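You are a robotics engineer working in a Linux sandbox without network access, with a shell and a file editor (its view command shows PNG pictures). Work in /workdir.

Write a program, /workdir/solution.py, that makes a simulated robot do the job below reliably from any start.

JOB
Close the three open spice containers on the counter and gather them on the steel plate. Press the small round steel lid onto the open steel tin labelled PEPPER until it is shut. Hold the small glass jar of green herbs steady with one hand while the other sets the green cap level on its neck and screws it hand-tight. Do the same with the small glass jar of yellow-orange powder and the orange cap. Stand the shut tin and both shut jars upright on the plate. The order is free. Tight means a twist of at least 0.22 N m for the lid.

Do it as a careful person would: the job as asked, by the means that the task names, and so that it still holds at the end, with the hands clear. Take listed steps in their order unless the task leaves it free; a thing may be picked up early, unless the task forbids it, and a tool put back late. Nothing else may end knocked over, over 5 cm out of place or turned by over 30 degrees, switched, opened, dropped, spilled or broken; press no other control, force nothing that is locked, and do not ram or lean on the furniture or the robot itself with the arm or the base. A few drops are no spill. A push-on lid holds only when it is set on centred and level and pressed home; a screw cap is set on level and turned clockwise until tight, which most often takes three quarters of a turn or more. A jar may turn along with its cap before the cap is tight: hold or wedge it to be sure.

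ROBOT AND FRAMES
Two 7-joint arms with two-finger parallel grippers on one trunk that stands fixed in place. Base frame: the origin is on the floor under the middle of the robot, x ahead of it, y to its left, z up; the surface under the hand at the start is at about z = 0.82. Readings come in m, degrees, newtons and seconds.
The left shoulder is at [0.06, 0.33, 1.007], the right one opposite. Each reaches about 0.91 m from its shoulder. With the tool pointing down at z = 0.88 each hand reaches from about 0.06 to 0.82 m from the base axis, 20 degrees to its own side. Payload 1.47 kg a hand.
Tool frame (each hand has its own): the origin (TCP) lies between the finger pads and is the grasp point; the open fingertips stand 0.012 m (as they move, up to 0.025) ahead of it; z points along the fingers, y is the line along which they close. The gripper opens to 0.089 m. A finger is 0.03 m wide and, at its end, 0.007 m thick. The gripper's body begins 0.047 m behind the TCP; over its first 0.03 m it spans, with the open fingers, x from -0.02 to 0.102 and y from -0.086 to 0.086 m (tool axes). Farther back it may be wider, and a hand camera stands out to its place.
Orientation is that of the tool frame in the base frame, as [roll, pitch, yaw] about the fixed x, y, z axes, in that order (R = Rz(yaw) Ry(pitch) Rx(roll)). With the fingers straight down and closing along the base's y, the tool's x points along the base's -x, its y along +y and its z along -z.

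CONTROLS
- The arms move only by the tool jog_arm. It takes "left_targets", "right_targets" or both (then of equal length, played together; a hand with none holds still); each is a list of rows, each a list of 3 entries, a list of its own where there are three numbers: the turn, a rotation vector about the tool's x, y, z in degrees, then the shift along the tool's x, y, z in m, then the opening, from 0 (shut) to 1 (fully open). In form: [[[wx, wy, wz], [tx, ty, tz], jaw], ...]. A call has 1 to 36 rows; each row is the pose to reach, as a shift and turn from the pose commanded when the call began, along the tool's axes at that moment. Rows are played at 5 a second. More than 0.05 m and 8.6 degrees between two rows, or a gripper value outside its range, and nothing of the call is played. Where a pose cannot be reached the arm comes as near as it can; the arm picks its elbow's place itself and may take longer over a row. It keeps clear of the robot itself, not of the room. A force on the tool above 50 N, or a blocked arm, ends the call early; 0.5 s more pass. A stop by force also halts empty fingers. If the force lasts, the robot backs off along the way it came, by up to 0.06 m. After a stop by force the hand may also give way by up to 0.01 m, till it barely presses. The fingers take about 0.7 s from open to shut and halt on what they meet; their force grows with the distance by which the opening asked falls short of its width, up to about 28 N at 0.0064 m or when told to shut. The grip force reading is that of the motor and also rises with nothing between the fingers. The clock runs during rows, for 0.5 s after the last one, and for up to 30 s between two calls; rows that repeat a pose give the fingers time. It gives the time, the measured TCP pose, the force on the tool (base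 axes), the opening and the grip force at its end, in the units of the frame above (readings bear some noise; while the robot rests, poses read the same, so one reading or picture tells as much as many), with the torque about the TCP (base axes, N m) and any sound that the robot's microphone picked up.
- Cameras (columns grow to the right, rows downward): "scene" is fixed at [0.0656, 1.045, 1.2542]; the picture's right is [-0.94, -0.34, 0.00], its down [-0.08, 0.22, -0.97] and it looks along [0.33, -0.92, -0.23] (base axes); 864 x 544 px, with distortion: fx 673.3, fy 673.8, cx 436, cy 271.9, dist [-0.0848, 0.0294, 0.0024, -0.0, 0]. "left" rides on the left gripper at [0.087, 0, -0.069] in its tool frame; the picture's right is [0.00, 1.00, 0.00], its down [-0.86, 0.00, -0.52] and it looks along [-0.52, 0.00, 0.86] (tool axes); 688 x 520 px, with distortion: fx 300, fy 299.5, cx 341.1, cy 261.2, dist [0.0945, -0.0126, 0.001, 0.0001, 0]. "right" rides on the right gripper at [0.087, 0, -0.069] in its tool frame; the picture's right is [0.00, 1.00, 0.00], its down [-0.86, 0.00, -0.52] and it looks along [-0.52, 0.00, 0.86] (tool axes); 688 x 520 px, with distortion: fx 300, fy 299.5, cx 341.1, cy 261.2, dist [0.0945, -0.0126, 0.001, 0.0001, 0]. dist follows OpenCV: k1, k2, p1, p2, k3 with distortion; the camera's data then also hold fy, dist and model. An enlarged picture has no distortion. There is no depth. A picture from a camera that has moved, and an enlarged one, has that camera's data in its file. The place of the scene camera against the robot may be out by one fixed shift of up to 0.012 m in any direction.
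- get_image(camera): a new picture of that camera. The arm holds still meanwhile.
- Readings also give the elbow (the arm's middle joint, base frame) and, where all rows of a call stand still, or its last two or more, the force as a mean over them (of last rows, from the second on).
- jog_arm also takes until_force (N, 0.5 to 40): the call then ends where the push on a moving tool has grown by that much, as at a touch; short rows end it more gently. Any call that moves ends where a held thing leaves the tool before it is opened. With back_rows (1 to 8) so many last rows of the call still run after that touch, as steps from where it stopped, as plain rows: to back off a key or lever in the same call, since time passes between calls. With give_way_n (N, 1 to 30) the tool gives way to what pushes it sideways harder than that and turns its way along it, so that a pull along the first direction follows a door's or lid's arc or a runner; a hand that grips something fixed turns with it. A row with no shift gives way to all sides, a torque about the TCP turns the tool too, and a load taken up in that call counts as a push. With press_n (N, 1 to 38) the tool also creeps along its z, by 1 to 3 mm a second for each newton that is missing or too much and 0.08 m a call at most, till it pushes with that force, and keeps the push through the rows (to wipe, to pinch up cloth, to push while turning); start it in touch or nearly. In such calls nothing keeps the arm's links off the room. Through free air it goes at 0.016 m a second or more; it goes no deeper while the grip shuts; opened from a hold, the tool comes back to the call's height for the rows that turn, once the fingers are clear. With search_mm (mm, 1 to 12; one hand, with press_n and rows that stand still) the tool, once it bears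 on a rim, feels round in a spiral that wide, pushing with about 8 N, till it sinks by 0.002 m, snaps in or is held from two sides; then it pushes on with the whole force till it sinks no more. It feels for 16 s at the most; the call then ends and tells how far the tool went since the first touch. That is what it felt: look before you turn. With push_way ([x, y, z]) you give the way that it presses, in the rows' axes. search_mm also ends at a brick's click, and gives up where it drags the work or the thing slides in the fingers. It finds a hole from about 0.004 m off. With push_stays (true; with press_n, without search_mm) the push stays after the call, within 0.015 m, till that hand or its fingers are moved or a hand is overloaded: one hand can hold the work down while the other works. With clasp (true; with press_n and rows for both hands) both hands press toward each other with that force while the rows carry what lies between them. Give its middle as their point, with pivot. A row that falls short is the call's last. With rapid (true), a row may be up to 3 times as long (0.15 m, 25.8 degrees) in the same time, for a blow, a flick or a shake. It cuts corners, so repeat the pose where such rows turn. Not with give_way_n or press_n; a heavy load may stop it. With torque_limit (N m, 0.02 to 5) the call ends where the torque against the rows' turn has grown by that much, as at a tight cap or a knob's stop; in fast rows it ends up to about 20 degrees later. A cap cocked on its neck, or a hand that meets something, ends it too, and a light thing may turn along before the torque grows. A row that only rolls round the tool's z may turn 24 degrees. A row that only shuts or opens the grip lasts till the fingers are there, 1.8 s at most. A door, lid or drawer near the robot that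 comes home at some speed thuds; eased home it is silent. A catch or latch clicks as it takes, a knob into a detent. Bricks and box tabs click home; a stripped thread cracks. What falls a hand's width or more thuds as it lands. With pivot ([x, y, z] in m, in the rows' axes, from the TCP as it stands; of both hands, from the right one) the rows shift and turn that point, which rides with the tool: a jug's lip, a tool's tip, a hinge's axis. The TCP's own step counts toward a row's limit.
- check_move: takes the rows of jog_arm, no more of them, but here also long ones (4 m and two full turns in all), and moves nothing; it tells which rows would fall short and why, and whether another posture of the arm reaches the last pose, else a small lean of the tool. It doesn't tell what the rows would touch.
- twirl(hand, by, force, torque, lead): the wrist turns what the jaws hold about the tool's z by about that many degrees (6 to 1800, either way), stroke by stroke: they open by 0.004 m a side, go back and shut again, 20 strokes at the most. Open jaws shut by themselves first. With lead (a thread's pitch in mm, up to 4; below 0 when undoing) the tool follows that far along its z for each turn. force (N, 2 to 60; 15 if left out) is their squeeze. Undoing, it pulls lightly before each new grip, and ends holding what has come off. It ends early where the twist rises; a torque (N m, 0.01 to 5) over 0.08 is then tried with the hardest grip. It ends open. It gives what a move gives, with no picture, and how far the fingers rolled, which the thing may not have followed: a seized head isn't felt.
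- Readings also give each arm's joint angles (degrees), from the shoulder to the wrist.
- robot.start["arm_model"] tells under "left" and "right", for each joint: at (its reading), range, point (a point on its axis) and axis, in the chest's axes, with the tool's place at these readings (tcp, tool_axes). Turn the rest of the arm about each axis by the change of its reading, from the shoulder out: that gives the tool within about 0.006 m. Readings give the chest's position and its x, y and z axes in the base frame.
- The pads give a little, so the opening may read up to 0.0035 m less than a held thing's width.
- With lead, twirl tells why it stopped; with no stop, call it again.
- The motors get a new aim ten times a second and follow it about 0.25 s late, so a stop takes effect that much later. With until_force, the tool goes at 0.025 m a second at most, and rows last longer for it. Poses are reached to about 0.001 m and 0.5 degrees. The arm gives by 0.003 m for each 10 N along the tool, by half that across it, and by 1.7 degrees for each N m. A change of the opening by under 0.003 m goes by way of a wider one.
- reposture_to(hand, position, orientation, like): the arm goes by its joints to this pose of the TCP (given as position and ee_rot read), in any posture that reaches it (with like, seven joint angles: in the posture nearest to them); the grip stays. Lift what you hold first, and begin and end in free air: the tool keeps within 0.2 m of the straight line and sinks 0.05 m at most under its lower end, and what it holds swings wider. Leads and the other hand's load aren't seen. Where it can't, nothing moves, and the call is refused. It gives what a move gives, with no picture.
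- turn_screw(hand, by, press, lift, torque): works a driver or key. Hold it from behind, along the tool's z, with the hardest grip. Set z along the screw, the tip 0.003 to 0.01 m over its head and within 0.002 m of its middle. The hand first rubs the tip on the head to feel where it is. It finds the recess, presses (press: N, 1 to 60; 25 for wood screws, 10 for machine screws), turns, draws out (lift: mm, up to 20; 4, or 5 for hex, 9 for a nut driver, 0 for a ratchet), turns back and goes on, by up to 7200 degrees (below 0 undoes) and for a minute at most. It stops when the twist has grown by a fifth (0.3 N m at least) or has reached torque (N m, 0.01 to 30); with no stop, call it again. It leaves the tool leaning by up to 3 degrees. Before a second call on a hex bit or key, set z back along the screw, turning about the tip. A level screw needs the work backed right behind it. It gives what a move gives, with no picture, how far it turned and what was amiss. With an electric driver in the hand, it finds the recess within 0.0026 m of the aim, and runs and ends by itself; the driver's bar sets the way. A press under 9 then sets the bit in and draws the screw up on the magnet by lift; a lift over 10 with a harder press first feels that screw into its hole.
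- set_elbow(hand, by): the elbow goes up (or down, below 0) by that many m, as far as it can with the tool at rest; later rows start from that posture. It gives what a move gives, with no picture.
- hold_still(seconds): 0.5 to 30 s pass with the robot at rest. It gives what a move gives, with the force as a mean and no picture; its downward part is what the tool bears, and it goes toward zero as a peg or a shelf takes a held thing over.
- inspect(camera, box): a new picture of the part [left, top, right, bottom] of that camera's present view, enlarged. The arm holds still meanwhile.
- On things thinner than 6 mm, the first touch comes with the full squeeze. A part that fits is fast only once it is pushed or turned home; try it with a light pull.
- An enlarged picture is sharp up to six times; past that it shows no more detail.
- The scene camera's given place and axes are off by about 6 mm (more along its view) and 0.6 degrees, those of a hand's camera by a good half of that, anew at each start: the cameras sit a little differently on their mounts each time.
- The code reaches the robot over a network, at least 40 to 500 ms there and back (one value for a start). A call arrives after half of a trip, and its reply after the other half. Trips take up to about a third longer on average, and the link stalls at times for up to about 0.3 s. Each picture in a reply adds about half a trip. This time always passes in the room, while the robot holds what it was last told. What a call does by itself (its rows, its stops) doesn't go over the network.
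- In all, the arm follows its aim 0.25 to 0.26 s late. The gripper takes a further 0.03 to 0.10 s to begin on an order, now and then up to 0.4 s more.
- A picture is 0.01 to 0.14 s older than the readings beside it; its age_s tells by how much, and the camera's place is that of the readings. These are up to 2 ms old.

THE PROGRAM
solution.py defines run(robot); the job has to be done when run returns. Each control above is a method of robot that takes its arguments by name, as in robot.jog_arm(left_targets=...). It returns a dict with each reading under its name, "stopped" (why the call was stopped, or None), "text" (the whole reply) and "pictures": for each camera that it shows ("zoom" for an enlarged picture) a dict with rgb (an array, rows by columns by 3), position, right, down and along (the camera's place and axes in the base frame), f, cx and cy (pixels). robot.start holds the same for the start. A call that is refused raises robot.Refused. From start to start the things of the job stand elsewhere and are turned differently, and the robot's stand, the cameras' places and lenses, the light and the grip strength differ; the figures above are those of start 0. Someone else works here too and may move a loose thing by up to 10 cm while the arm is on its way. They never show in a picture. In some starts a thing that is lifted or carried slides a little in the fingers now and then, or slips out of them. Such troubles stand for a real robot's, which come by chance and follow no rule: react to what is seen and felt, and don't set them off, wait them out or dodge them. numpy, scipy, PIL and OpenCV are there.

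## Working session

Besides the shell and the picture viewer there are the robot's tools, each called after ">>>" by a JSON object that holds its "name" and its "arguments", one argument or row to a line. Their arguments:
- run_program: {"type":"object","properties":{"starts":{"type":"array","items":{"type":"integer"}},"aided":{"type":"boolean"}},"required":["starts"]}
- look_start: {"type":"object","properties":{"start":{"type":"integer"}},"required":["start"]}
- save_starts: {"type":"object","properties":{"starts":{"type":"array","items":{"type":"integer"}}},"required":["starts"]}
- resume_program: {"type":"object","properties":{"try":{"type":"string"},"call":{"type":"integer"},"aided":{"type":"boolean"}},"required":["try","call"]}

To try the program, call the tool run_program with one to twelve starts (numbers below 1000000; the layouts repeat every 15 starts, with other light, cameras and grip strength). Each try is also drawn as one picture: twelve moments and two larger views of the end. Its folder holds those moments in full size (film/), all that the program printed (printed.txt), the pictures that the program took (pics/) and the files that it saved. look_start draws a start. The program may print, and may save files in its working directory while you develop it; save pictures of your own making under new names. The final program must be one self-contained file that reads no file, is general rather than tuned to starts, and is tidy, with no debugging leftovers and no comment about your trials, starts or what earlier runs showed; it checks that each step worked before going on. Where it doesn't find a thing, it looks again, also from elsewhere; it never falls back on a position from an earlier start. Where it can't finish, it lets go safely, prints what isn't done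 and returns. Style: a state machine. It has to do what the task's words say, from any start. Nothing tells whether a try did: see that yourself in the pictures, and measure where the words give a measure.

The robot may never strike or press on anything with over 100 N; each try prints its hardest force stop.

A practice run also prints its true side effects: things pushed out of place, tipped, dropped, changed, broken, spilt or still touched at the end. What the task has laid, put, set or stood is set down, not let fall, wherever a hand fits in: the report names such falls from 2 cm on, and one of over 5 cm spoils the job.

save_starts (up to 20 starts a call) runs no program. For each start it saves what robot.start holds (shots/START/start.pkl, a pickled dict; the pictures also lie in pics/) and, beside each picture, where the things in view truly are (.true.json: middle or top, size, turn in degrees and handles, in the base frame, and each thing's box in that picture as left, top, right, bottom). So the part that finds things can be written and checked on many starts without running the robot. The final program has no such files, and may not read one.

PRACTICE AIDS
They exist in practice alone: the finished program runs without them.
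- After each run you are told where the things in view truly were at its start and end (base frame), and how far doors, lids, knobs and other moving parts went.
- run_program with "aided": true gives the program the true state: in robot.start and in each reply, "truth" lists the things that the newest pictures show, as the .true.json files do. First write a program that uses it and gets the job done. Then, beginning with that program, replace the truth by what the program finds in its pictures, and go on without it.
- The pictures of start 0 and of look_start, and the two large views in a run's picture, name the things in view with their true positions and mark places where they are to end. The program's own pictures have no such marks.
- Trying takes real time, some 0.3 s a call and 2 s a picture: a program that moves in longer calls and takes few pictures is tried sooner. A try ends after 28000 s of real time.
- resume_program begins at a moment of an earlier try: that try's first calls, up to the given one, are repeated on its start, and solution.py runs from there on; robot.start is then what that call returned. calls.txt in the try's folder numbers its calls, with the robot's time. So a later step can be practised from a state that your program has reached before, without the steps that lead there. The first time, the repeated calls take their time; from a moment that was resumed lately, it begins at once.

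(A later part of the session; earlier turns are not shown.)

>>> {"name": "run_program", "arguments": {
  "starts": [100,101,102,103,104,105,106,107,108,109],
  "aided": true
}}

```text
start 100: the program ran to its end; ended at 623 s after 417 calls; force stops 0; side effects: none; picture: runs/022_start100/film.png
truly, at the start (base frame, m): pepper tin middle [0.511, 0.119, 0.857], turned 79.0 degrees; steel dinner plate middle [0.69, 0.09, 0.83], turned -90.0 degrees; spice jar middle [0.541, -0.068, 0.87], turned 32.0 degrees; spice jar middle [0.444, -0.314, 0.87], turned -70.0 degrees; lid middle [0.55, 0.03, 0.829], turned -90.0 degrees; pepper tin lid middle [0.5, 0.27, 0.827], turned -90.0 degrees; lid middle [0.58, -0.17, 0.829], turned -90.0 degrees
truly, at the end (base frame, m): pepper tin middle [0.689, 0.125, 0.861], turned 56.0 degrees; steel dinner plate middle [0.69, 0.09, 0.83], turned -90.0 degrees; spice jar middle [0.727, 0.057, 0.874], turned 4.0 degrees; spice jar middle [0.651, 0.059, 0.874], turned 16.0 degrees; ginger root middle [0.51, -0.54, 0.834], turned -10.0 degrees; onion middle [0.58, -0.48, 0.859], turned -90.0 degrees
truly, parts that move: right burner knob turns from 0 (shut) to 180 (open) degrees: 0 at the start, 0 to 0 on the way, 0 at the end; lighter button slides from 0 (shut) to 14 (open) mm: -0 at the start, -0 to -0 on the way, -0 at the end; left burner knob turns from 0 (shut) to 180 (open) degrees: 0 at the start, 0 to 0 on the way, 0 at the end; left store cupboard door turns from 0 (shut) to 108 (open) degrees: 0 at the start, 0 to 0 on the way, 0 at the end; right pot cupboard door turns from 0 (shut) to 108 (open) degrees: 0 at the start, 0 to 0 on the way, 0 at the end; right store cupboard door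 turns from 0 (shut) to 108 (open) degrees: 0 at the start, 0 to 0 on the way, 0 at the end; kitchen scale tare button slides from 0 (shut) to 2 (open) mm: -0 at the start, -0 to -0 on the way, -0 at the end
GATHER: the orange jar has slid down in the fingers
troubles 1

start 101: the program ran to its end; ended at 1280 s after 668 calls; force stops 0; side effects: pepper tin/cap on the floor; picture: runs/022_start101/film.png
truly, at the start (base frame, m): pepper tin middle [0.475, -0.13, 0.857], turned -151.0 degrees; steel dinner plate middle [0.69, 0.04, 0.83], turned -90.0 degrees; spice jar middle [0.413, 0.065, 0.87], turned -9.0 degrees; spice jar middle [0.514, -0.391, 0.87], turned -147.0 degrees; pepper tin lid middle [0.5, 0.22, 0.827], turned -90.0 degrees; lid middle [0.55, -0.02, 0.829], turned -90.0 degrees; lid middle [0.58, -0.22, 0.829], turned -90.0 degrees
truly, at the end (base frame, m): pepper tin middle [0.473, -0.126, 0.857], turned -152.0 degrees; steel dinner plate middle [0.69, 0.04, 0.83], turned -90.0 degrees; spice jar middle [0.727, 0.009, 0.874], turned -36.0 degrees; spice jar middle [0.656, 0.008, 0.874], turned -87.0 degrees; ginger root middle [0.51, -0.59, 0.834], turned -10.0 degrees; onion middle [0.58, -0.53, 0.859], turned -90.0 degrees; garlic bulb middle [0.61, -0.6, 0.846], turned -50.0 degrees
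truly, parts that move: right burner knob turns from 0 (shut) to 180 (open) degrees: 0 at the start, 0 to 0 on the way, 0 at the end; lighter button slides from 0 (shut) to 14 (open) mm: -0 at the start, -0 to -0 on the way, -0 at the end; left store cupboard door turns from 0 (shut) to 108 (open) degrees: 0 at the start, 0 to 0 on the way, 0 at the end; gas cock turns from 0 (shut) to 90 (open) degrees: 90 at the start, 90 to 90 on the way, 90 at the end; kitchen scale tare button slides from 0 (shut) to 2 (open) mm: -0 at the start, -0 to -0 on the way, -0 at the end; left burner knob turns from 0 (shut) to 180 (open) degrees: 0 at the start, 0 to 0 on the way, 0 at the end
SET_LID: the lid has slipped
TAKE_OFF: the lid is not between the fingers
TAKE_OFF: the lid is not between the fingers
TAKE_OFF: the lid is not between the fingers
GATHER: the green jar has slid down in the fingers
SET_CAP: the orange cap has slipped
TAKE_OFF: the orange cap found no footing
MAKE_ROOM: the right hand falls short of its goal
TAKE_OFF: the lid is not between the fingers
TAKE_OFF: the lid is not between the fingers
TAKE_OFF: the lid is not between the fingers
Not done: the tin is not shut.
Not done: the tin is not on the plate.
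troubles 11

start 102: the program ran to its end; ended at 560 s after 357 calls; force stops 0; side effects: pepper tin/cap is still touched; picture: runs/022_start102/film.png
truly, at the start (base frame, m): pepper tin middle [0.423, 0.089, 0.857], turned -114.0 degrees; steel dinner plate middle [0.64, 0.04, 0.83], turned -90.0 degrees; spice jar middle [0.554, -0.145, 0.87], turned -97.0 degrees; spice jar middle [0.422, -0.174, 0.87], turned 155.0 degrees; pepper tin lid middle [0.45, 0.22, 0.827], turned -90.0 degrees; lid middle [0.5, -0.02, 0.829], turned -90.0 degrees; lid middle [0.53, -0.22, 0.829], turned -90.0 degrees
truly, at the end (base frame, m): pepper tin middle [0.411, 0.073, 0.857], turned -92.0 degrees; steel dinner plate middle [0.64, 0.04, 0.83], turned -90.0 degrees; spice jar middle [0.498, 0.137, 0.87], turned -82.0 degrees; spice jar middle [0.422, -0.174, 0.87], turned 155.0 degrees; onion middle [0.53, -0.53, 0.859], turned -90.0 degrees; ginger root middle [0.46, -0.59, 0.834], turned -10.0 degrees
truly, parts that move: right burner knob turns from 0 (shut) to 180 (open) degrees: 0 at the start, 0 to 0 on the way, 0 at the end; lighter button slides from 0 (shut) to 14 (open) mm: -0 at the start, -0 to -0 on the way, -0 at the end; left burner knob turns from 0 (shut) to 180 (open) degrees: 0 at the start, 0 to 0 on the way, 0 at the end; left store cupboard door turns from 0 (shut) to 108 (open) degrees: 0 at the start, 0 to 0 on the way, 0 at the end; top right drawer unit drawer slides from 0 (shut) to 475 (open) mm: 0 at the start, 0 to 0 on the way, 0 at the end; second right drawer unit drawer slides from 0 (shut) to 475 (open) mm: 0 at the start, 0 to 0 on the way, 0 at the end; blender speed dial turns from 0 (shut) to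 120 (open) degrees: 0 at the start, 0 to 0 on the way, 0 at the end
SET_LID: the lid has slipped
TAKE_OFF: the lid is not between the fingers
FETCH: the right hand was stopped in row 24 (right hand): the force on the tool changed by as much as was asked; the commanded pose now lies on the row's line, as far along as the tool got
FETCH: the right hand was stopped in row 24 (right hand): the force on the tool changed by as much as was asked; the commanded pose now lies on the row's line, as far along as the tool got
SET_CAP: the green cap has slipped
MAKE_ROOM: there is no room to work on the green jar
MAKE_ROOM: there is no room to work on the green jar
MAKE_ROOM: there is no room to work on the orange jar
MAKE_ROOM: there is no room to work on the orange jar
MAKE_ROOM: there is no room to work on the orange jar
MAKE_ROOM: there is no room to work on the orange jar
Not done: the tin is not shut.
Not done: the tin is not on the plate.
Not done: the green jar is not shut.
Not done: the green jar is not on the plate.
Not done: the orange jar is not shut.
Not done: the orange jar is not on the plate.
troubles 11

start 103: the program ran to its end; ended at 1028 s after 703 calls; force stops 0; side effects: spice jar tipped; spice jar was dropped, not set down; picture: runs/022_start103/film.png
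truly, at the start (base frame, m): pepper tin middle [0.582, 0.083, 0.857], turned -34.0 degrees; steel dinner plate middle [0.638, 0.274, 0.83], turned 1.0 degrees; spice jar middle [0.379, 0.101, 0.87], turned 21.0 degrees; spice jar middle [0.353, -0.188, 0.87], turned -176.0 degrees; lid middle [0.53, -0.12, 0.829], turned -90.0 degrees; pepper tin lid middle [0.45, 0.32, 0.827], turned -90.0 degrees; lid middle [0.5, 0.08, 0.829], turned -90.0 degrees
truly, at the end (base frame, m): pepper tin middle [0.638, 0.311, 0.861], turned 27.0 degrees; steel dinner plate middle [0.638, 0.274, 0.83], turned 1.0 degrees; spice jar middle [0.675, 0.243, 0.874], turned 102.0 degrees; spice jar middle [0.519, 0.133, 0.842], turned -43.0 degrees; ginger root middle [0.46, -0.49, 0.834], turned -10.0 degrees; onion middle [0.53, -0.43, 0.859], turned -90.0 degrees; garlic bulb middle [0.56, -0.5, 0.846], turned -50.0 degrees; pepper tin lid middle [0.638, 0.311, 0.895], turned -33.0 degrees; kitchen scale tare button middle [0.644, -0.625, 0.839], slid to -0.0 (shut 0.0, open 0.002); dish cloth middle [0.501, -0.771, 0.821], its own corners [[0.325, -0.635, 0.821], [0.365, -0.936, 0.821], [0.667, -0.902, 0.821], [0.627, -0.602, 0.821]], 100% lying open
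truly, parts that move: right burner knob turns from 0 (shut) to 180 (open) degrees: 0 at the start, 0 to 0 on the way, 0 at the end; kitchen scale tare button slides from 0 (shut) to 2 (open) mm: -0 at the start, -0 to -0 on the way, -0 at the end; lighter button slides from 0 (shut) to 14 (open) mm: -0 at the start, -0 to -0 on the way, -0 at the end; left burner knob turns from 0 (shut) to 180 (open) degrees: 0 at the start, 0 to 0 on the way, 0 at the end
GATHER: the tin has slipped
SET_CAP: the green cap has slipped
TAKE_OFF: the green cap found no footing
GATHER: the orange jar has slipped
GATHER: the orange jar is not where it was seen
CHOOSE: cannot see the orange jar
CHOOSE: cannot see the orange jar
CHOOSE: cannot see the orange jar
CHOOSE: cannot see the orange jar
CHOOSE: cannot see the orange jar
CHOOSE: cannot see the orange jar
Not done: the orange jar is not on the plate.
troubles 11

start 104: the program ran to its end; ended at 831 s after 550 calls; force stops 0; side effects: spice jar/cap on the floor; picture: runs/022_start104/film.png
truly, at the start (base frame, m): pepper tin middle [0.559, 0.31, 0.857], turned -81.0 degrees; steel dinner plate middle [0.64, 0.14, 0.83], turned -90.0 degrees; spice jar middle [0.433, 0.01, 0.87], turned -103.0 degrees; spice jar middle [0.43, -0.139, 0.87], turned -36.0 degrees; pepper tin lid middle [0.45, 0.32, 0.827], turned -90.0 degrees; lid middle [0.5, 0.08, 0.829], turned -90.0 degrees; lid middle [0.53, -0.12, 0.829], turned -90.0 degrees; right burner knob middle [0.766, 0.159, 0.873], turned to 0.0 degrees (shut 0.0, open 180.0); onion middle [0.53, -0.43, 0.859], turned -90.0 degrees
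truly, at the end (base frame, m): pepper tin middle [0.64, 0.177, 0.861], turned -90.0 degrees; steel dinner plate middle [0.64, 0.14, 0.83], turned -90.0 degrees; spice jar middle [0.677, 0.107, 0.874], turned -134.0 degrees; spice jar middle [0.487, -0.118, 0.87], turned -37.0 degrees; ginger root middle [0.46, -0.49, 0.834], turned -10.0 degrees; onion middle [0.53, -0.43, 0.859], turned -90.0 degrees; garlic bulb middle [0.56, -0.5, 0.846], turned -50.0 degrees; kitchen scale tare button middle [0.644, -0.625, 0.839], slid to -0.0 (shut 0.0, open 0.002); dish cloth middle [0.501, -0.771, 0.821], its own corners [[0.325, -0.635, 0.821], [0.365, -0.936, 0.821], [0.667, -0.902, 0.821], [0.627, -0.602, 0.821]], 100% lying open
truly, parts that move: right burner knob turns from 0 (shut) to 180 (open) degrees: 0 at the start, 0 to 0 on the way, 0 at the end; kitchen scale tare button slides from 0 (shut) to 2 (open) mm: -0 at the start, -0 to -0 on the way, -0 at the end; lighter button slides from 0 (shut) to 14 (open) mm: -0 at the start, -0 to -0 on the way, -0 at the end; left burner knob turns from 0 (shut) to 180 (open) degrees: 0 at the start, 0 to 0 on the way, 0 at the end; right pot cupboard door turns from 0 (shut) to 108 (open) degrees: 0 at the start, 0 to 0 on the way, 0 at the end; left store cupboard door turns from 0 (shut) to 108 (open) degrees: 0 at the start, 0 to 0 on the way, 0 at the end; right store cupboard door turns from 0 (shut) to 108 (open) degrees: 0 at the start, 0 to 0 on the way, 0 at the end; top right drawer unit drawer slides from 0 (shut) to 475 (open) mm: 0 at the start, 0 to 0 on the way, 0 at the end
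PRESS: the left hand was stopped in row 2 (left hand): the held thing left the tool; the commanded pose is now the measured one
GATHER: the left hand was stopped in row 2 (left hand): the force on the tool changed by as much as was asked; the commanded pose now lies on the row's line, as far along as the tool got
GATHER: the left hand was stopped in row 2 (left hand): the force on the tool changed by as much as was asked; the commanded pose now lies on the row's line, as far along as the tool got
SET_CAP: the orange cap has slipped
FETCH: the orange cap is not where it was seen
FETCH: the orange cap is not where it was seen
FETCH: the orange cap is not where it was seen
FETCH: the orange cap is not where it was seen
FETCH: the orange cap is not where it was seen
FETCH: the orange cap is not where it was seen
CHOOSE: cannot see the orange cap
Not done: the orange jar is not shut.
Not done: the orange jar is not on the plate.
troubles 11

start 105: the program ran to its end; ended at 1279 s after 836 calls; force stops 0; side effects: none; picture: runs/022_start105/film.png
truly, at the start (base frame, m): pepper tin middle [0.429, 0.116, 0.857], turned 174.0 degrees; steel dinner plate middle [0.692, 0.041, 0.83], turned -3.0 degrees; spice jar middle [0.434, -0.005, 0.87], turned 179.0 degrees; spice jar middle [0.443, -0.289, 0.87], turned -103.0 degrees; pepper tin lid middle [0.5, 0.27, 0.827], turned -90.0 degrees; lid middle [0.55, 0.03, 0.829], turned -90.0 degrees; lid middle [0.58, -0.17, 0.829], turned -90.0 degrees
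truly, at the end (base frame, m): pepper tin middle [0.689, 0.073, 0.861], turned 177.0 degrees; steel dinner plate middle [0.699, 0.043, 0.83], turned -1.0 degrees; spice jar middle [0.738, 0.012, 0.874], turned 162.0 degrees; spice jar middle [0.585, -0.071, 0.87], turned -71.0 degrees; ginger root middle [0.51, -0.54, 0.834], turned -10.0 degrees; onion middle [0.58, -0.48, 0.859], turned -90.0 degrees
truly, parts that move: right burner knob turns from 0 (shut) to 180 (open) degrees: 0 at the start, 0 to 0 on the way, 0 at the end; lighter button slides from 0 (shut) to 14 (open) mm: -0 at the start, -0 to -0 on the way, -0 at the end; left store cupboard door turns from 0 (shut) to 108 (open) degrees: 0 at the start, 0 to 0 on the way, 0 at the end; kitchen scale tare button slides from 0 (shut) to 2 (open) mm: -0 at the start, -0 to -0 on the way, -0 at the end; top right drawer unit drawer slides from 0 (shut) to 475 (open) mm: 0 at the start, 0 to 0 on the way, 0 at the end; gas cock turns from 0 (shut) to 90 (open) degrees: 90 at the start, 90 to 90 on the way, 90 at the end; right store cupboard door turns from 0 (shut) to 108 (open) degrees: 0 at the start, 0 to 0 on the way, 0 at the end
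GATHER: the left hand was stopped in row 2 (left hand): the force on the tool changed by as much as was asked; the commanded pose now lies on the row's line, as far along as the tool got
GATHER: the tin is not where it was seen
GATHER: the tin is not where it was seen
GATHER: the tin is not where it was seen
GATHER: the green jar has slipped
GATHER: the right hand was stopped in row 2 (right hand): the force on the tool changed by as much as was asked; the commanded pose now lies on the row's line, as far along as the tool got
HOLD: the orange cap has slipped
GATHER: the orange jar found no footing
GATHER: the orange jar found no footing
GATHER: the orange jar found no footing
GATHER: the orange jar has slipped
Not done: the tin is not on the plate.
Not done: the orange jar is not on the plate.
troubles 11

start 106: the program ran to its end; ended at 700 s after 471 calls; force stops 0; side effects: none; picture: runs/022_start106/film.png
truly, at the start (base frame, m): pepper tin middle [0.359, 0.135, 0.857], turned 24.0 degrees; steel dinner plate middle [0.59, 0.14, 0.83], turned -90.0 degrees; spice jar middle [0.356, -0.032, 0.87], turned 46.0 degrees; spice jar middle [0.415, -0.275, 0.87], turned 123.0 degrees; lid middle [0.48, -0.12, 0.829], turned -90.0 degrees; lid middle [0.45, 0.08, 0.829], turned -90.0 degrees; pepper tin lid middle [0.4, 0.32, 0.827], turned -90.0 degrees; onion middle [0.48, -0.43, 0.859], turned -90.0 degrees; milk pan middle [0.7, -0.24, 0.869], turned -110.0 degrees; right burner knob middle [0.716, 0.159, 0.873], turned to 0.0 degrees (shut 0.0, open 180.0)
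truly, at the end (base frame, m): pepper tin middle [0.59, 0.176, 0.861], turned 41.0 degrees; steel dinner plate middle [0.59, 0.14, 0.83], turned -90.0 degrees; spice jar middle [0.631, 0.109, 0.874], turned 54.0 degrees; spice jar middle [0.576, 0.108, 0.875], turned 151.0 degrees; ginger root middle [0.41, -0.49, 0.834], turned -10.0 degrees; onion middle [0.48, -0.43, 0.859], turned -90.0 degrees; garlic bulb middle [0.51, -0.5, 0.846], turned -50.0 degrees; kitchen scale tare button middle [0.594, -0.625, 0.839], slid to -0.0 (shut 0.0, open 0.002); dish cloth middle [0.451, -0.771, 0.821], its own corners [[0.275, -0.635, 0.821], [0.315, -0.936, 0.821], [0.617, -0.902, 0.821], [0.577, -0.602, 0.821]], 100% lying open
truly, parts that move: right burner knob turns from 0 (shut) to 180 (open) degrees: 0 at the start, 0 to 0 on the way, 0 at the end; lighter button slides from 0 (shut) to 14 (open) mm: -0 at the start, -0 to -0 on the way, -0 at the end; kitchen scale tare button slides from 0 (shut) to 2 (open) mm: -0 at the start, -0 to -0 on the way, -0 at the end; left burner knob turns from 0 (shut) to 180 (open) degrees: 0 at the start, 0 to 0 on the way, 0 at the end
GATHER: the tin has slid down in the fingers
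GATHER: the green jar has slipped
GATHER: the orange jar has slipped
troubles 3

start 107: the program ran to its end; ended at 1177 s after 705 calls; force stops 0; side effects: spice jar tipped; picture: runs/022_start107/film.png
truly, at the start (base frame, m): pepper tin middle [0.395, 0.005, 0.857], turned -39.0 degrees; steel dinner plate middle [0.64, 0.04, 0.83], turned -90.0 degrees; spice jar middle [0.445, -0.12, 0.87], turned -48.0 degrees; spice jar middle [0.386, -0.498, 0.87], turned -177.0 degrees; lid middle [0.5, -0.02, 0.829], turned -90.0 degrees; pepper tin lid middle [0.45, 0.22, 0.827], turned -90.0 degrees; lid middle [0.53, -0.22, 0.829], turned -90.0 degrees; onion middle [0.53, -0.53, 0.859], turned -90.0 degrees; ginger root middle [0.46, -0.59, 0.834], turned -10.0 degrees
truly, at the end (base frame, m): pepper tin middle [0.638, 0.076, 0.861], turned -59.0 degrees; steel dinner plate middle [0.64, 0.04, 0.83], turned -90.0 degrees; spice jar middle [0.677, 0.007, 0.874], turned -51.0 degrees; spice jar middle [0.567, -0.073, 0.85], turned -69.0 degrees; onion middle [0.53, -0.53, 0.859], turned -90.0 degrees; ginger root middle [0.46, -0.59, 0.834], turned -10.0 degrees; garlic bulb middle [0.56, -0.6, 0.846], turned -50.0 degrees
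truly, parts that move: right burner knob turns from 0 (shut) to 180 (open) degrees: 0 at the start, 0 to 0 on the way, 0 at the end; left burner knob turns from 0 (shut) to 180 (open) degrees: 0 at the start, 0 to 0 on the way, 0 at the end; left store cupboard door turns from 0 (shut) to 108 (open) degrees: 0 at the start, 0 to 0 on the way, 0 at the end; right pot cupboard door turns from 0 (shut) to 108 (open) degrees: 0 at the start, 0 to 0 on the way, 0 at the end; kitchen scale tare button slides from 0 (shut) to 2 (open) mm: -0 at the start, -0 to -0 on the way, -0 at the end; top right drawer unit drawer slides from 0 (shut) to 475 (open) mm: 0 at the start, 0 to 0 on the way, 0 at the end; right store cupboard door turns from 0 (shut) to 108 (open) degrees: 0 at the start, 0 to 0 on the way, 0 at the end; second right drawer unit drawer slides from 0 (shut) to 475 (open) mm: 0 at the start, 0 to 0 on the way, 0 at the end
GAUGE: the tin is not where it was seen
HOLD: the green jar is not where it was seen
FETCH: the orange cap is not where it was seen
GATHER: the orange jar has slid down in the fingers
GATHER: the orange jar is not where it was seen
CHOOSE: cannot see the orange jar
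CHOOSE: cannot see the orange jar
GATHER: the orange jar is not where it was seen
GATHER: the orange jar is not where it was seen
CHOOSE: cannot see the orange jar
CHOOSE: cannot see the orange jar
Not done: the orange jar is not on the plate.
troubles 11

start 108: the program ran to its end; ended at 1064 s after 586 calls; force stops 0; side effects: none; picture: runs/022_start108/film.png
truly, at the start (base frame, m): pepper tin middle [0.513, 0.161, 0.857], turned 25.0 degrees; steel dinner plate middle [0.69, 0.09, 0.83], turned -90.0 degrees; spice jar middle [0.591, -0.086, 0.87], turned 33.0 degrees; spice jar middle [0.549, -0.322, 0.87], turned -39.0 degrees; lid middle [0.58, -0.17, 0.829], turned -90.0 degrees; pepper tin lid middle [0.5, 0.27, 0.827], turned -90.0 degrees; lid middle [0.55, 0.03, 0.829], turned -90.0 degrees; onion middle [0.58, -0.48, 0.859], turned -90.0 degrees; ginger root middle [0.51, -0.54, 0.834], turned -10.0 degrees
truly, at the end (base frame, m): pepper tin middle [0.689, 0.126, 0.861], turned -4.0 degrees; steel dinner plate middle [0.69, 0.09, 0.83], turned -90.0 degrees; spice jar middle [0.726, 0.057, 0.874], turned 33.0 degrees; spice jar middle [0.655, 0.06, 0.874], turned 0.0 degrees; ginger root middle [0.51, -0.54, 0.834], turned -10.0 degrees; onion middle [0.58, -0.48, 0.859], turned -90.0 degrees
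truly, parts that move: right burner knob turns from 0 (shut) to 180 (open) degrees: 0 at the start, 0 to 0 on the way, 0 at the end; lighter button slides from 0 (shut) to 14 (open) mm: -0 at the start, -0 to -0 on the way, -0 at the end; left burner knob turns from 0 (shut) to 180 (open) degrees: 0 at the start, 0 to 0 on the way, 0 at the end; gas cock turns from 0 (shut) to 90 (open) degrees: 90 at the start, 90 to 90 on the way, 90 at the end; kitchen scale tare button slides from 0 (shut) to 2 (open) mm: -0 at the start, -0 to -0 on the way, -0 at the end; blender speed dial turns from 0 (shut) to 120 (open) degrees: 0 at the start, 0 to 0 on the way, 0 at the end
FETCH: the lid is not where it was seen
GATHER: the plate is not where it was seen
HOLD: the orange jar is not where it was seen
HOLD: the right hand was stopped in row 7 (right hand): the held thing left the tool; the commanded pose is now the measured one
troubles 4

start 109: the program ran to its end; ended at 941 s after 655 calls; force stops 0; side effects: spice jar tipped; spice jar was dropped, not set down; picture: runs/022_start109/film.png
truly, at the start (base frame, m): pepper tin middle [0.585, 0.344, 0.857], turned -148.0 degrees; steel dinner plate middle [0.64, 0.14, 0.83], turned -90.0 degrees; spice jar middle [0.434, 0.013, 0.87], turned -50.0 degrees; spice jar middle [0.4, -0.345, 0.87], turned -115.0 degrees; lid middle [0.53, -0.12, 0.829], turned -90.0 degrees; lid middle [0.5, 0.08, 0.829], turned -90.0 degrees
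truly, at the end (base frame, m): pepper tin middle [0.638, 0.175, 0.861], turned -164.0 degrees; steel dinner plate middle [0.64, 0.14, 0.83], turned -90.0 degrees; spice jar middle [0.676, 0.108, 0.874], turned -69.0 degrees; spice jar middle [0.525, -0.005, 0.842], turned -46.0 degrees; ginger root middle [0.46, -0.49, 0.834], turned -10.0 degrees; onion middle [0.53, -0.43, 0.859], turned -90.0 degrees; garlic bulb middle [0.56, -0.5, 0.846], turned -50.0 degrees; kitchen scale tare button middle [0.644, -0.625, 0.839], slid to -0.0 (shut 0.0, open 0.002); dish cloth middle [0.501, -0.771, 0.821], its own corners [[0.325, -0.635, 0.821], [0.365, -0.936, 0.821], [0.667, -0.901, 0.821], [0.627, -0.601, 0.821]], 100% lying open
truly, parts that move: right burner knob turns from 0 (shut) to 180 (open) degrees: 0 at the start, 0 to 0 on the way, 0 at the end; kitchen scale tare button slides from 0 (shut) to 2 (open) mm: -0 at the start, -0 to -0 on the way, -0 at the end; lighter button slides from 0 (shut) to 14 (open) mm: -0 at the start, -0 to -0 on the way, -0 at the end; left burner knob turns from 0 (shut) to 180 (open) degrees: 0 at the start, 0 to 0 on the way, 0 at the end; right pot cupboard door turns from 0 (shut) to 108 (open) degrees: 0 at the start, 0 to 0 on the way, 0 at the end; left store cupboard door turns from 0 (shut) to 108 (open) degrees: 0 at the start, 0 to 0 on the way, 0 at the end; right store cupboard door turns from 0 (shut) to 108 (open) degrees: 0 at the start, 0 to 0 on the way, 0 at the end; top right drawer unit drawer slides from 0 (shut) to 475 (open) mm: 0 at the start, 0 to 0 on the way, 0 at the end
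GATHER: the plate is not where it was seen
GATHER: the green jar is not where it was seen
GATHER: the orange jar has slipped
GATHER: the orange jar is not where it was seen
CHOOSE: cannot see the orange jar
CHOOSE: cannot see the orange jar
CHOOSE: cannot see the orange jar
CHOOSE: cannot see the orange jar
CHOOSE: cannot see the orange jar
CHOOSE: cannot see the orange jar
CHOOSE: cannot see the orange jar
Not done: the orange jar is not on the plate.
troubles 11
```

```bash
cd /workdir; cat > dev/tr.sh <<'E'
#!/bin/bash
# compact trace: tr.sh run start [from-regex] [lines]
f=/workdir/runs/$1_start$2/trace.txt
awk -v p="${3:-.}" '$0~p{f=1} f' $f | grep -v '^CALIBRATE\|^CHOOSE\|^$\|^\[' | sed -e "s/'//g" -e 's/stopped in row [0-9]* ([a-z]* hand): //' -e 's/the force on the tool changed.*got/touch/' -e 's/0\.\([0-9]\)/.\1/g' -e 's/green/g/g; s/orange/o/g' | head -${4:-60} | cut -c1-${5:-190}
E
chmod +x dev/tr.sh; dev/tr.sh 022 107 'GATHER.*orange' 22; echo; dev/tr.sh 022 109 'GATHER.*orange' 16; echo;  dev/tr.sh 022 103 'GATHER.*orange' 14; for s in 100 101 102 103 104 105 106 107 108 109; do echo $s $(grep -h 'place check' runs/022_start$s/trace.txt | grep jar | awk '{print $3,$5,$6,"|"}'); done
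```

```text
GATHER call 445 t 756.8 o jar
   measure call 449 l plate/plate xy [.6392 .0396] moved .4 rise 1.1 shown .92  ERR [-.8 -.4] z .83 tilt 0 yaw -9.0
   measure call 449 l tin/lid xy [.638  .0756] moved .1 rise -12.2 shown .58  ERR [ 0.  -.4] z .861 tilt 0 yaw -59.0
   measure call 449 l g jar/g cap xy [.676  .0064] moved 2.6 rise -3.6 shown .56  ERR [-1.   .4] z .874 tilt 0 yaw -51.0
   measure call 454 r o jar/o cap xy [ .4083 -.3978] moved 1.3 rise -3.9 shown 1.00  ERR [.3 .2] z .87 tilt 0 yaw -161.0
     call 486 r [.5543, -.0843, .9043] F [.0, -.3, .0] w .0431 touch 
  TROUBLE the o jar has slid down in the fingers call 486 {left: ([.36, .5002, 1.15], .0885), right: ([.5543, -.0843, .9043], .0431)}
RECOVER call 486 t 815.6 o jar
     call 489 r [.5545, -.0842, .9038] F [-.5, -.6, -1.8] w .0431 touch 
SURVEY call 494 t 826.2 o jar
   identify {plate: [.639, .04], g jar: [.678, .005, .824], o jar: [.554, -.084], tin: [.638, .076, .824]} False
   identify {plate: [.639, .04], g jar: [.677, .005, .824], o jar: [.554, -.084], tin: [.638, .076, .824]} False
   identify {plate: [.638, .04], g jar: [.678, .005, .824], o jar: [.554, -.084], tin: [.638, .076, .824]} False
   identify {plate: [.639, .04], g jar: [.679, .005, .824], o jar: [.554, -.084], tin: [.638, .076, .824]} False
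GATHER call 518 t 861.1 o jar
   measure call 524 l plate/plate xy [.6395 .0397] moved .7 rise 1.2 shown .84  ERR [-.5 -.3] z .83 tilt 0 yaw -9.0
   measure call 524 l tin/lid xy [.6385 .0757] moved .5 rise -12.1 shown .50  ERR [ .5 -.3] z .861 tilt 0 yaw -59.0
   measure call 524 l g jar/g cap xy [.6763 .0066] moved 2.5 rise -3.9 shown .51  ERR [-.7 -.4] z .874 tilt 0 yaw -51.0
   measure call 529 r o jar/o cap xy [ .554  -.0876] moved 3.7 rise -8.1 shown .43  ERR [-13.  -14.6] z .85 tilt 78 yaw -69.0
  TROUBLE the o jar is not where it was seen call 529 {left: ([.3602, .4998, 1.1499], .0885), right: ([.5137, -.1263, 1.0591], .0606)}
RECOVER call 529 t 884.9 o jar
SURVEY call 533 t 89.9 o jar

GATHER call 368 t 536.6 o jar
   measure call 372 l plate/plate xy [.6396 .1405] moved 1.6 rise 1.4 shown .93  ERR [-.4  .5] z .83 tilt 0 yaw -9.0
   measure call 372 l tin/lid xy [.6386 .176 ] moved .1 rise -12.8 shown .51  ERR [.6 1. ] z .861 tilt 0 yaw -164.0
   measure call 372 l g jar/g cap xy [.6756 .109 ] moved 2.9 rise -7.4 shown .24  ERR [-.4  1. ] z .874 tilt 0 yaw -69.0
   measure call 377 r o jar/o cap xy [ .4003 -.3487] moved 4.2 rise -2.2 shown .89  ERR [-.7 -1.7] z .87 tilt 0 yaw -122.0
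  ** SLIP o jar at [.5789 .0489 .9356] w .042 -> .0002 call 401
  TROUBLE the o jar has slipped call 403 {left: ([.3601, .4999, 1.1502], .089), right: ([.5907, .0788, .9352], .0002)}
RECOVER call 403 t 583.4 o jar
SURVEY call 410 t 592.5 o jar
   identify {plate: [.639, .139], g jar: [.679, .109, .824], o jar: [.592, .08], tin: [.639, .176, .824]} False
   identify {plate: [.64, .14], g jar: [.677, .11, .824], o jar: [.592, .08], tin: [.639, .176, .824]} False
   identify {plate: [.64, .14], g jar: [.677, .109, .824], o jar: [.592, .08], tin: [.639, .176, .824]} False
   identify {plate: [.639, .14], g jar: [.677, .109, .824], o jar: [.592, .08], tin: [.639, .176, .824]} False
GATHER call 434 t 624.3 o jar
   measure call 438 l plate/plate xy [.6397 .1401] moved .8 rise 1.6 shown .92  ERR [-.3  .1] z .83 tilt 0 yaw -9.0
   measure call 438 l tin/lid xy [.638  .1743] moved 1.8 rise -2.6 shown .34  ERR [-0.  -.7] z .861 tilt 0 yaw -164.0

GATHER call 448 t 664.3 o jar
   measure call 452 l plate/plate xy [.6372 .274 ] moved 1.9 rise 1.2 shown .93  ERR [-.8  0. ] z .83 tilt 0 yaw 1.0
   measure call 452 l tin/lid xy [.6383 .3116] moved .2 rise -12.1 shown .58  ERR [.3 .6] z .861 tilt 0 yaw 27.0
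   measure call 452 l g jar/g cap xy [.6738 .2426] moved 1.9 rise -3.3 shown .49  ERR [-1.2 -.4] z .874 tilt 0 yaw 102.0
   measure call 455 l o jar/o cap xy [ .3512 -.1878] moved .2 rise -4.9 shown .73  ERR [.2 .2] z .87 tilt 0 yaw -179.0
  ** SLIP o jar at [.568  .1853 .9352] w .0427 -> .0001 call 480
  TROUBLE the o jar has slipped call 481 {left: ([.5835, .2134, .9345], .0001), right: ([.3602, -.5, 1.1499], .0887)}
RECOVER call 481 t 709.1 o jar
SURVEY call 488 t 717.7 o jar
   identify {plate: [.636, .272], g jar: [.673, .245, .824], o jar: [.585, .215], tin: [.638, .312, .824]} False
   identify {plate: [.636, .273], g jar: [.673, .243, .824], o jar: [.585, .215], tin: [.638, .312, .824]} False
   identify {plate: [.636, .273], g jar: [.674, .244, .824], o jar: [.585, .215], tin: [.638, .312, .824]} False
   identify {plate: [.635, .273], g jar: [.674, .244, .824], o jar: [.585, .215], tin: [.638, .312, .824]} False
GATHER call 512 t 747.3 o jar
100 green 1/0.81 16/0.56 | orange 12/0.78 17/0.47 |
101 green 9/0.65 13/0.52 | orange 3/0.78 18/0.48 | orange 11/0.72 16/0.66 |
102 green 7/0.74 16/0.49 |
103 green 8/0.52 17/0.38 | green 5/0.84 17/0.29 | orange 4/0.73 15/0.39 |
104 green 11/0.71 8/0.48 | orange 3/0.73 12/0.52 |
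105 green 4/0.73 21/0.47 | orange 5/0.82 24/0.49 |
106 green 19/0.76 9/0.51 | orange 6/0.76 16/0.52 |
107 green 69/0.78 58/0.59 | green 3/0.81 18/0.58 | orange 5/0.74 25/0.48 |
108 green 1/0.77 20/0.49 | orange 37/0.81 33/0.56 | orange 11/0.81 16/0.54 | orange 8/0.79 17/0.52 |
109 green 8/0.79 13/0.53 | orange 2/0.74 23/0.47 |
```

```bash
cd /workdir; dev/tr.sh 022 101 'SET_LID' 30 200;  echo ....; dev/tr.sh 022 101 'SLIP orange cap' 32 200
```

```text
SET_LID call 75 t 137.2 tin
     call 81 l [.4357, -.0856, .9764] F [-.6, -.3, -.2] w .0002  [heard: thud, thud]
  ** SLIP lid at [ .4357 -.0856  .9764] w .0766 -> .0002 call 81
   measure call 84 l tin/tin xy [ .4755 -.1285] moved 1.3 rise -.5 shown 1.00  ERR [-.5  .5] z .857 tilt 0 yaw -151.0
  TROUBLE the lid has slipped call 84 {left: ([.4368, -.0892, .9754], .0002), right: ([.3597, -.4999, 1.1498], .0887)}
RECOVER call 84 t 151.3 tin
SURVEY call 90 t 161.4 tin
   identify {plate: [.689, .042], g jar: [.413, .062], o jar: [.513, -.384], tin: [.474, -.127], lid: [.475, -.126, .8889999999999999], g cap: [.549, -.02], o cap: [.58, -.221]} True
TAKE_OFF call 96 t 168.3 tin
   measure call 101 r lid/lid xy [ .4765 -.1278] moved 2.5 rise -16.0 shown 1.00  
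  TROUBLE the lid is not between the fingers call 111 {left: ([.3602, .5001, 1.1499], .0888), right: ([.4768, -.1275, .9066], .0883)}
RECOVER call 111 t 20.3 tin
SURVEY call 117 t 21.0 tin
   identify {plate: [.688, .041], g jar: [.415, .063], o jar: [.511, -.382], tin: [.474, -.127], lid: [.476, -.124, .8889999999999999], g cap: [.549, -.019], o cap: [.579, -.22]} True
TAKE_OFF call 123 t 216.2 tin
   measure call 128 r lid/lid xy [ .4765 -.1277] moved 3.5 rise -16.3 shown 1.00  
  TROUBLE the lid is not between the fingers call 135 {left: ([.3594, .5, 1.1496], .0888), right: ([.4778, -.127, .9071], .0889)}
RECOVER call 135 t 241.2 tin
SURVEY call 141 t 249.5 tin
   identify {plate: [.688, .041], g jar: [.413, .064], o jar: [.511, -.382], tin: [.475, -.128], lid: [.476, -.124, .8889999999999999], g cap: [.55, -.02], o cap: [.579, -.219]} True
TAKE_OFF call 147 t 255.6 tin
   measure call 152 r lid/lid xy [ .4766 -.1278] moved 3.9 rise -16.0 shown 1.00  
  TROUBLE the lid is not between the fingers call 158 {left: ([.36, .4998, 1.1501], .0888), right: ([.4765, -.1266, .9065], .0884)}
RECOVER call 158 t 28.2 tin
SURVEY call 164 t 289.9 tin
   identify {plate: [.689, .042], g jar: [.415, .061], o jar: [.513, -.382], tin: [.474, -.127], lid: [.475, -.126, .8889999999999999], g cap: [.549, -.02], o cap: [.58, -.219]} True
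FETCH call 172 t 305.2 g jar
   measure call 177 r g cap/g cap xy [ .5503 -.0193] moved 1.2 rise -1.8 shown 1.00  ERR [.3 .7] z .829 tilt 0 yaw -9.0
HOLD call 181 t 322.4 g jar
   place check g jar 9/.65 13/.52 27/.25
....
  ** SLIP o cap at [ .5618 -.0581  .9643] w .0385 -> .0 call 388
     call 389 r [.5619, -.0586, .965] F [.3, 1.0, 1.8] w .0 touch 
     call 390 r [.5628, -.0624, .9507] F [.1, 1.8, 1.4] w .0 it sank and bears again, or is held from two sides [the right tool went since the first touch: [.0012, -.0044, -.0136]]
  TROUBLE the o cap has slipped call 390 {left: ([.5564, -.0547, .8796], .0426), right: ([.5628, -.0624, .9507], .0)}
RECOVER call 390 t 763.2 o jar
SURVEY call 401 t 783.8 o jar
   identify {plate: [.688, .042], g jar: [.727, .01, .824], o jar: [.558, -.059], tin: [.474, -.127], lid: [.475, -.126, .8889999999999999], o cap: [.562, -.061]} False
   identify {plate: [.688, .042], g jar: [.727, .01, .824], o jar: [.558, -.059], tin: [.474, -.127], lid: [.474, -.128, .8889999999999999], o cap: [.562, -.061]} False
   identify {plate: [.688, .041], g jar: [.727, .01, .824], o jar: [.558, -.059], tin: [.474, -.127], lid: [.475, -.127, .8889999999999999], o cap: [.557, -.062, .9109999999999999]} False
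   identify {plate: [.688, .041], g jar: [.726, .01, .824], o jar: [.558, -.059], tin: [.474, -.126], lid: [.475, -.125, .8889999999999999], o cap: [.556, -.063, .9109999999999999]} False
TAKE_OFF call 425 t 833.8 o jar
   measure call 430 r o cap/o cap xy [ .5589 -.0601] moved 4.0 rise 7.2 shown .70  ERR [1.9 1.9] z .917 tilt 0 yaw -112.0
     call 440 r [.6155, -.1205, .9382] F [.6, -.5, -.5] w .0394 touch 
  TROUBLE the o cap found no footing call 440 {left: ([.3596, .5002, 1.1499], .0889), right: ([.6155, -.1205, .9382], .0394)}
RECOVER call 440 t 877.1 o jar
     call 446 r [.6158, -.119, .9383] F [.1, -.5, .6] w .0394 touch 
SURVEY call 451 t 897.7 o jar
   identify {plate: [.687, .041], g jar: [.73, .009, .824], o jar: [.615, -.123], tin: [.474, -.127], lid: [.475, -.126, .8889999999999999]} True
MAKE_ROOM call 457 t 905.1 o jar
   measure call 462 r o jar/o cap xy [ .617 -.12 ] moved 3.5 rise .6 shown .96  ERR [-0.  0.] z .87 tilt 0 yaw -39.0
  TROUBLE the right hand falls short of its goal call 473 {left: ([.3597, .5003, 1.1496], .0889), right: ([.5974, -.099, .9074], .0417)}
RECOVER call 473 t 939.4 o jar
     call 476 r [.5969, -.0996, .9075] F [.9, .3, -.3] w .0417 touch 
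SURVEY call 481 t 953.3 o jar
   identify {plate: [.688, .042], g jar: [.727, .011, .824], o jar: [.594, -.105], tin: [.473, -.127], lid: [.475, -.126, .8889999999999999]} True
MAKE_ROOM call 487 t 959.4 o jar
   measure call 492 r o jar/o cap xy [ .5941 -.101 ] moved 3.9 rise .2 shown 1.00  ERR [ .1 -0. ] z .87 tilt 0 yaw -59.0
     call 501 r [.5563, -.0565, .907] F [.6, .3, .0] w .0421 touch 
HOLD call 505 t 993.5 o jar
   place check o jar 11/.72 16/.66 330/.57
   measure call 514 r o jar/o cap xy [ .557  -.0582] moved 2.1 rise -1.6 shown 1.00  ERR [0.  .8] z .87 tilt 0 yaw -47.0
   measure call 518 r o jar/o cap xy [ .5583 -.058 ] moved 1.3 rise -1.4 shown 1.00  ERR [.3 1. ] z .87 tilt 0 yaw -46.0
```

```bash
cd /workdir; dev/tr.sh 022 102 'SET_LID' 48 200;  echo ....; dev/tr.sh 022 104 'SET_LID' 12 200; echo ...; dev/tr.sh 022 104 'SLIP orange cap' 12 200; echo ...; dev/tr.sh 022 108 'held thing left' 8 200; dev/tr.sh 022 100 'SLIP' 200 | grep -A3 SLIP
```

```text
SET_LID call 77 t 109.7 tin
   measure call 82 l tin/tin xy [.4229 .0881] moved .6 rise -.4 shown 1.00  ERR [-.1  .1] z .857 tilt 0 yaw -114.0
  ** SLIP lid at [.4153 .0936 .9352] w .0765 -> .0 call 86
     call 87 l [.4151, .0936, .9356] F [-.2, .6, .9] w .0 touch 
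     call 88 l [.4197, .0884, .937] F [.5, -.7, -.3] w .0 the held thing left the tool 
     call 90 l [.4275, .0846, .9328] F [-.6, 1.2, .3] w .0 touch 
  TROUBLE the lid has slipped call 90 {left: ([.4275, .0846, .9328], .0), right: ([.3599, -.5002, 1.1501], .0886)}
RECOVER call 90 t 127.9 tin
     call 94 l [.4283, .0846, .9951] F [.0, -.4, 1.0] w .0163  [heard: thud]
SURVEY call 97 t 136.9 tin
   identify {plate: [.639, .04], g jar: [.551, -.143], o jar: [.427, -.169], tin: [.414, .072], lid: [.428, .084], g cap: [.497, -.021], o cap: [.526, -.22]} False
   identify {plate: [.639, .04], g jar: [.552, -.144], o jar: [.427, -.172], tin: [.413, .073], lid: [.414, .077, .8889999999999999], g cap: [.497, -.019], o cap: [.527, -.22]} True
TAKE_OFF call 109 t 15.7 tin
   measure call 114 r lid/lid xy [.413  .0718] moved 5.4 rise -17.2 shown 1.00  
  TROUBLE the lid is not between the fingers call 122 {left: ([.3602, .5, 1.15], .089), right: ([.4111, .0713, .9066], .0888)}
RECOVER call 122 t 175.2 tin
SURVEY call 128 t 181.4 tin
   identify {plate: [.639, .04], g jar: [.551, -.143], o jar: [.423, -.169], tin: [.412, .073], lid: [.528, -.537], g cap: [.497, -.021], o cap: [.529, -.221]} True
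GAUGE call 136 t 193.2 tin
   measure call 139 r tin/tin xy [.4115 .0719] moved 1.4 rise -.0 shown 1.00  ERR [-.5 -.1] z .857 tilt 0 yaw -92.0
   flats tin 42.6 ERR -.4
FETCH call 157 t 221.1 tin
   measure call 162 r lid/lid xy [ .5246 -.5266] moved 11.1 rise 1.4 shown .53  
     call 167 r [.5235, -.5273, .8511] F [-1.0, .5, .3] w .0889 touch 
  TROUBLE the right hand was touch call 167 {left: ([.3597, .4999, 1.1497], .089), right: ([.5235, -.5273, .8511], .0889)}
RECOVER call 167 t 237.1 tin
SURVEY call 173 t 245.0 tin
   identify {plate: [.639, .04], g jar: [.55, -.143], o jar: [.423, -.167], tin: [.411, .073], lid: [.528, -.537], g cap: [.497, -.021], o cap: [.528, -.219]} True
GAUGE call 181 t 257.0 tin
   measure call 184 r tin/tin xy [.4114 .0723] moved 1.0 rise .3 shown 1.00  ERR [-.6 -.7] z .857 tilt 0 yaw -92.0
   flats tin 44.0 ERR 1.0
FETCH call 202 t 285.2 tin
   measure call 207 r lid/lid xy [ .5264 -.5285] moved 8.8 rise 14.4 shown .82  
     call 210 r [.5274, -.5267, .851] F [.1, -.5, .0] w .0886 touch 
  TROUBLE the right hand was touch call 210 {left: ([.3597, .5001, 1.1498], .089), right: ([.5274, -.5267, .851], .0886)}
RECOVER call 210 t 30.9 tin
SURVEY call 216 t 307.1 tin
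   identify {plate: [.639, .04], g jar: [.55, -.142], o jar: [.423, -.168], tin: [.409, .073], lid: [.528, -.537], g cap: [.499, -.021], o cap: [.528, -.221]} True
MAKE_ROOM call 222 t 313.2 g jar
   measure call 227 r g jar/g jar xy [ .5532 -.1458] moved 4.5 rise -1.7 shown .73  ERR [-.8 -.8] z .87 tilt 0 yaw -97.0
     call 247 r [.4974, .1362, .8928] F [-.3, .5, -.2] w .0427 touch 
FETCH call 249 t 363.4 g jar
   measure call 254 r g cap/g cap xy [ .4997 -.0206] moved 1.2 rise -2.3 shown 1.00  ERR [-.3 -.6] z .829 tilt 0 yaw -9.0
HOLD call 258 t 377.3 g jar
   place check g jar 7/.74 16/.49 21/.37
   measure call 269 r g jar/g jar xy [.498  .1367] moved .2 rise -3.2 shown .65  ERR [-1.  -.3] z .87 tilt 0 yaw -81.0
     call 272 r [.4523, .1688, 1.0543] F [-.1, -.2, .0] w .0467  [heard: thud]
  ** SLIP g cap at [.4523 .1688 1.0543] w .0389 -> .0 call 273
....
SET_LID call 79 t 116.2 tin
   measure call 83 l tin/tin xy [.559  .3102] moved .1 rise -.1 shown 1.00  ERR [0.  .2] z .857 tilt 0 yaw -82.0
     call 86 l [.5498, .3112, .9113] F [.2, .0, .3] w .0765 touch 
     call 89 l [.5658, .3085, .9029] F [-.8, .0, -.4] w .0765 touch 
     call 90 l [.5657, .3085, .9029] F [.3, -1.2, -.5] w .0887  [heard: snap]
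PRESS call 90 t 136.5 tin
   measure call 94 l tin/lid xy [.5648 .3085] moved .3 rise 1.3 shown 1.00  ERR [-.2 -.5] z .857 tilt 0 yaw -82.0
     call 98 l [.5648, .3079, .9247] F [.4, 1.0, .6] w .0267 touch 
     call 101 l [.5644, .3081, .9486] F [-.6, -.2, -.8] w .0271 the held thing left the tool 
  TROUBLE the left hand was the held thing left the tool; the commanded pose is now the measured one call 101 {left: ([.5644, .3081, .9486], .0271), right: ([.36, -.5002, 1.1499], .0888)}
RECOVER call 101 t 152.5 tin
SURVEY call 107 t 16.9 tin
...
  ** SLIP o cap at [ .39   -.0932  1.0516] w .0388 -> .0 call 353
   measure call 356 r o jar/o jar xy [ .4302 -.1391] moved 4.8 rise -.3 shown .95  ERR [ .2 -.1] z .87 tilt 0 yaw -36.0
   measure call 361 r o jar/o jar xy [ .4291 -.1388] moved 1.1 rise -2.9 shown .73  ERR [-.9  .2] z .87 tilt 0 yaw -36.0
SET_CAP call 361 t 549.0 o jar
  TROUBLE the o cap has slipped call 361 {left: ([.4301, -.1324, .8795], .0423), right: ([.3915, -.0985, 1.0573], .0)}
RECOVER call 361 t 549.0 o jar
SURVEY call 371 t 565.8 o jar
   identify {plate: [.641, .139], g jar: [.677, .106, .824], o jar: [.431, -.134], tin: [.641, .177, .824], o cap: [.391, -.098]} False
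   identify {plate: [.64, .14], g jar: [.676, .106, .824], o jar: [.429, -.137], tin: [.641, .177, .824], o cap: [.391, -.098]} False
   identify {plate: [.64, .139], g jar: [.677, .106, .824], o jar: [.431, -.137], tin: [.641, .177, .824], o cap: [.391, -.098]} False
   identify {plate: [.639, .139], g jar: [.677, .107, .824], o jar: [.432, -.137], tin: [.641, .177, .824], o cap: [.391, -.098]} False
MAKE_ROOM call 395 t 60.9 o jar
...
     call 448 r [.4805, -.2243, 1.0473] F [-.7, 2.3, .1] w .0 the held thing left the tool 
  TROUBLE the right hand was the held thing left the tool; the commanded pose is now the measured one call 448 {left: ([.5225, -.1556, .8874], .0887), right: ([.4805, -.2243, 1.0473], .0)}
RECOVER call 448 t 816.8 o jar
SURVEY call 458 t 834.2 o jar
   identify {plate: [.691, .091], g jar: [.728, .056, .824], o jar: [.521, -.243], tin: [.689, .126, .824], o cap: [.503, -.36]} True
FETCH call 466 t 847.5 o jar
   measure call 469 r o cap/o cap xy [ .5052 -.3612] moved 2.1 rise -.6 shown 1.00  ERR [ .2 -.2] z .829 tilt 0 yaw -126.0
HOLD call 475 t 865.0 o jar
  ** SLIP o jar at [ .4391 -.3145  .9096] w .0416 -> .0417 call 351
     call 363 r [.6023, -.0219, .9096] F [.0, -.2, .6] w .0417 touch 
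  TROUBLE the o jar has slid down in the fingers call 363 {left: ([.3598, .4999, 1.1501], .0891), right: ([.6023, -.0219, .9096], .0417)}
RECOVER call 363 t 552.5 o jar
```

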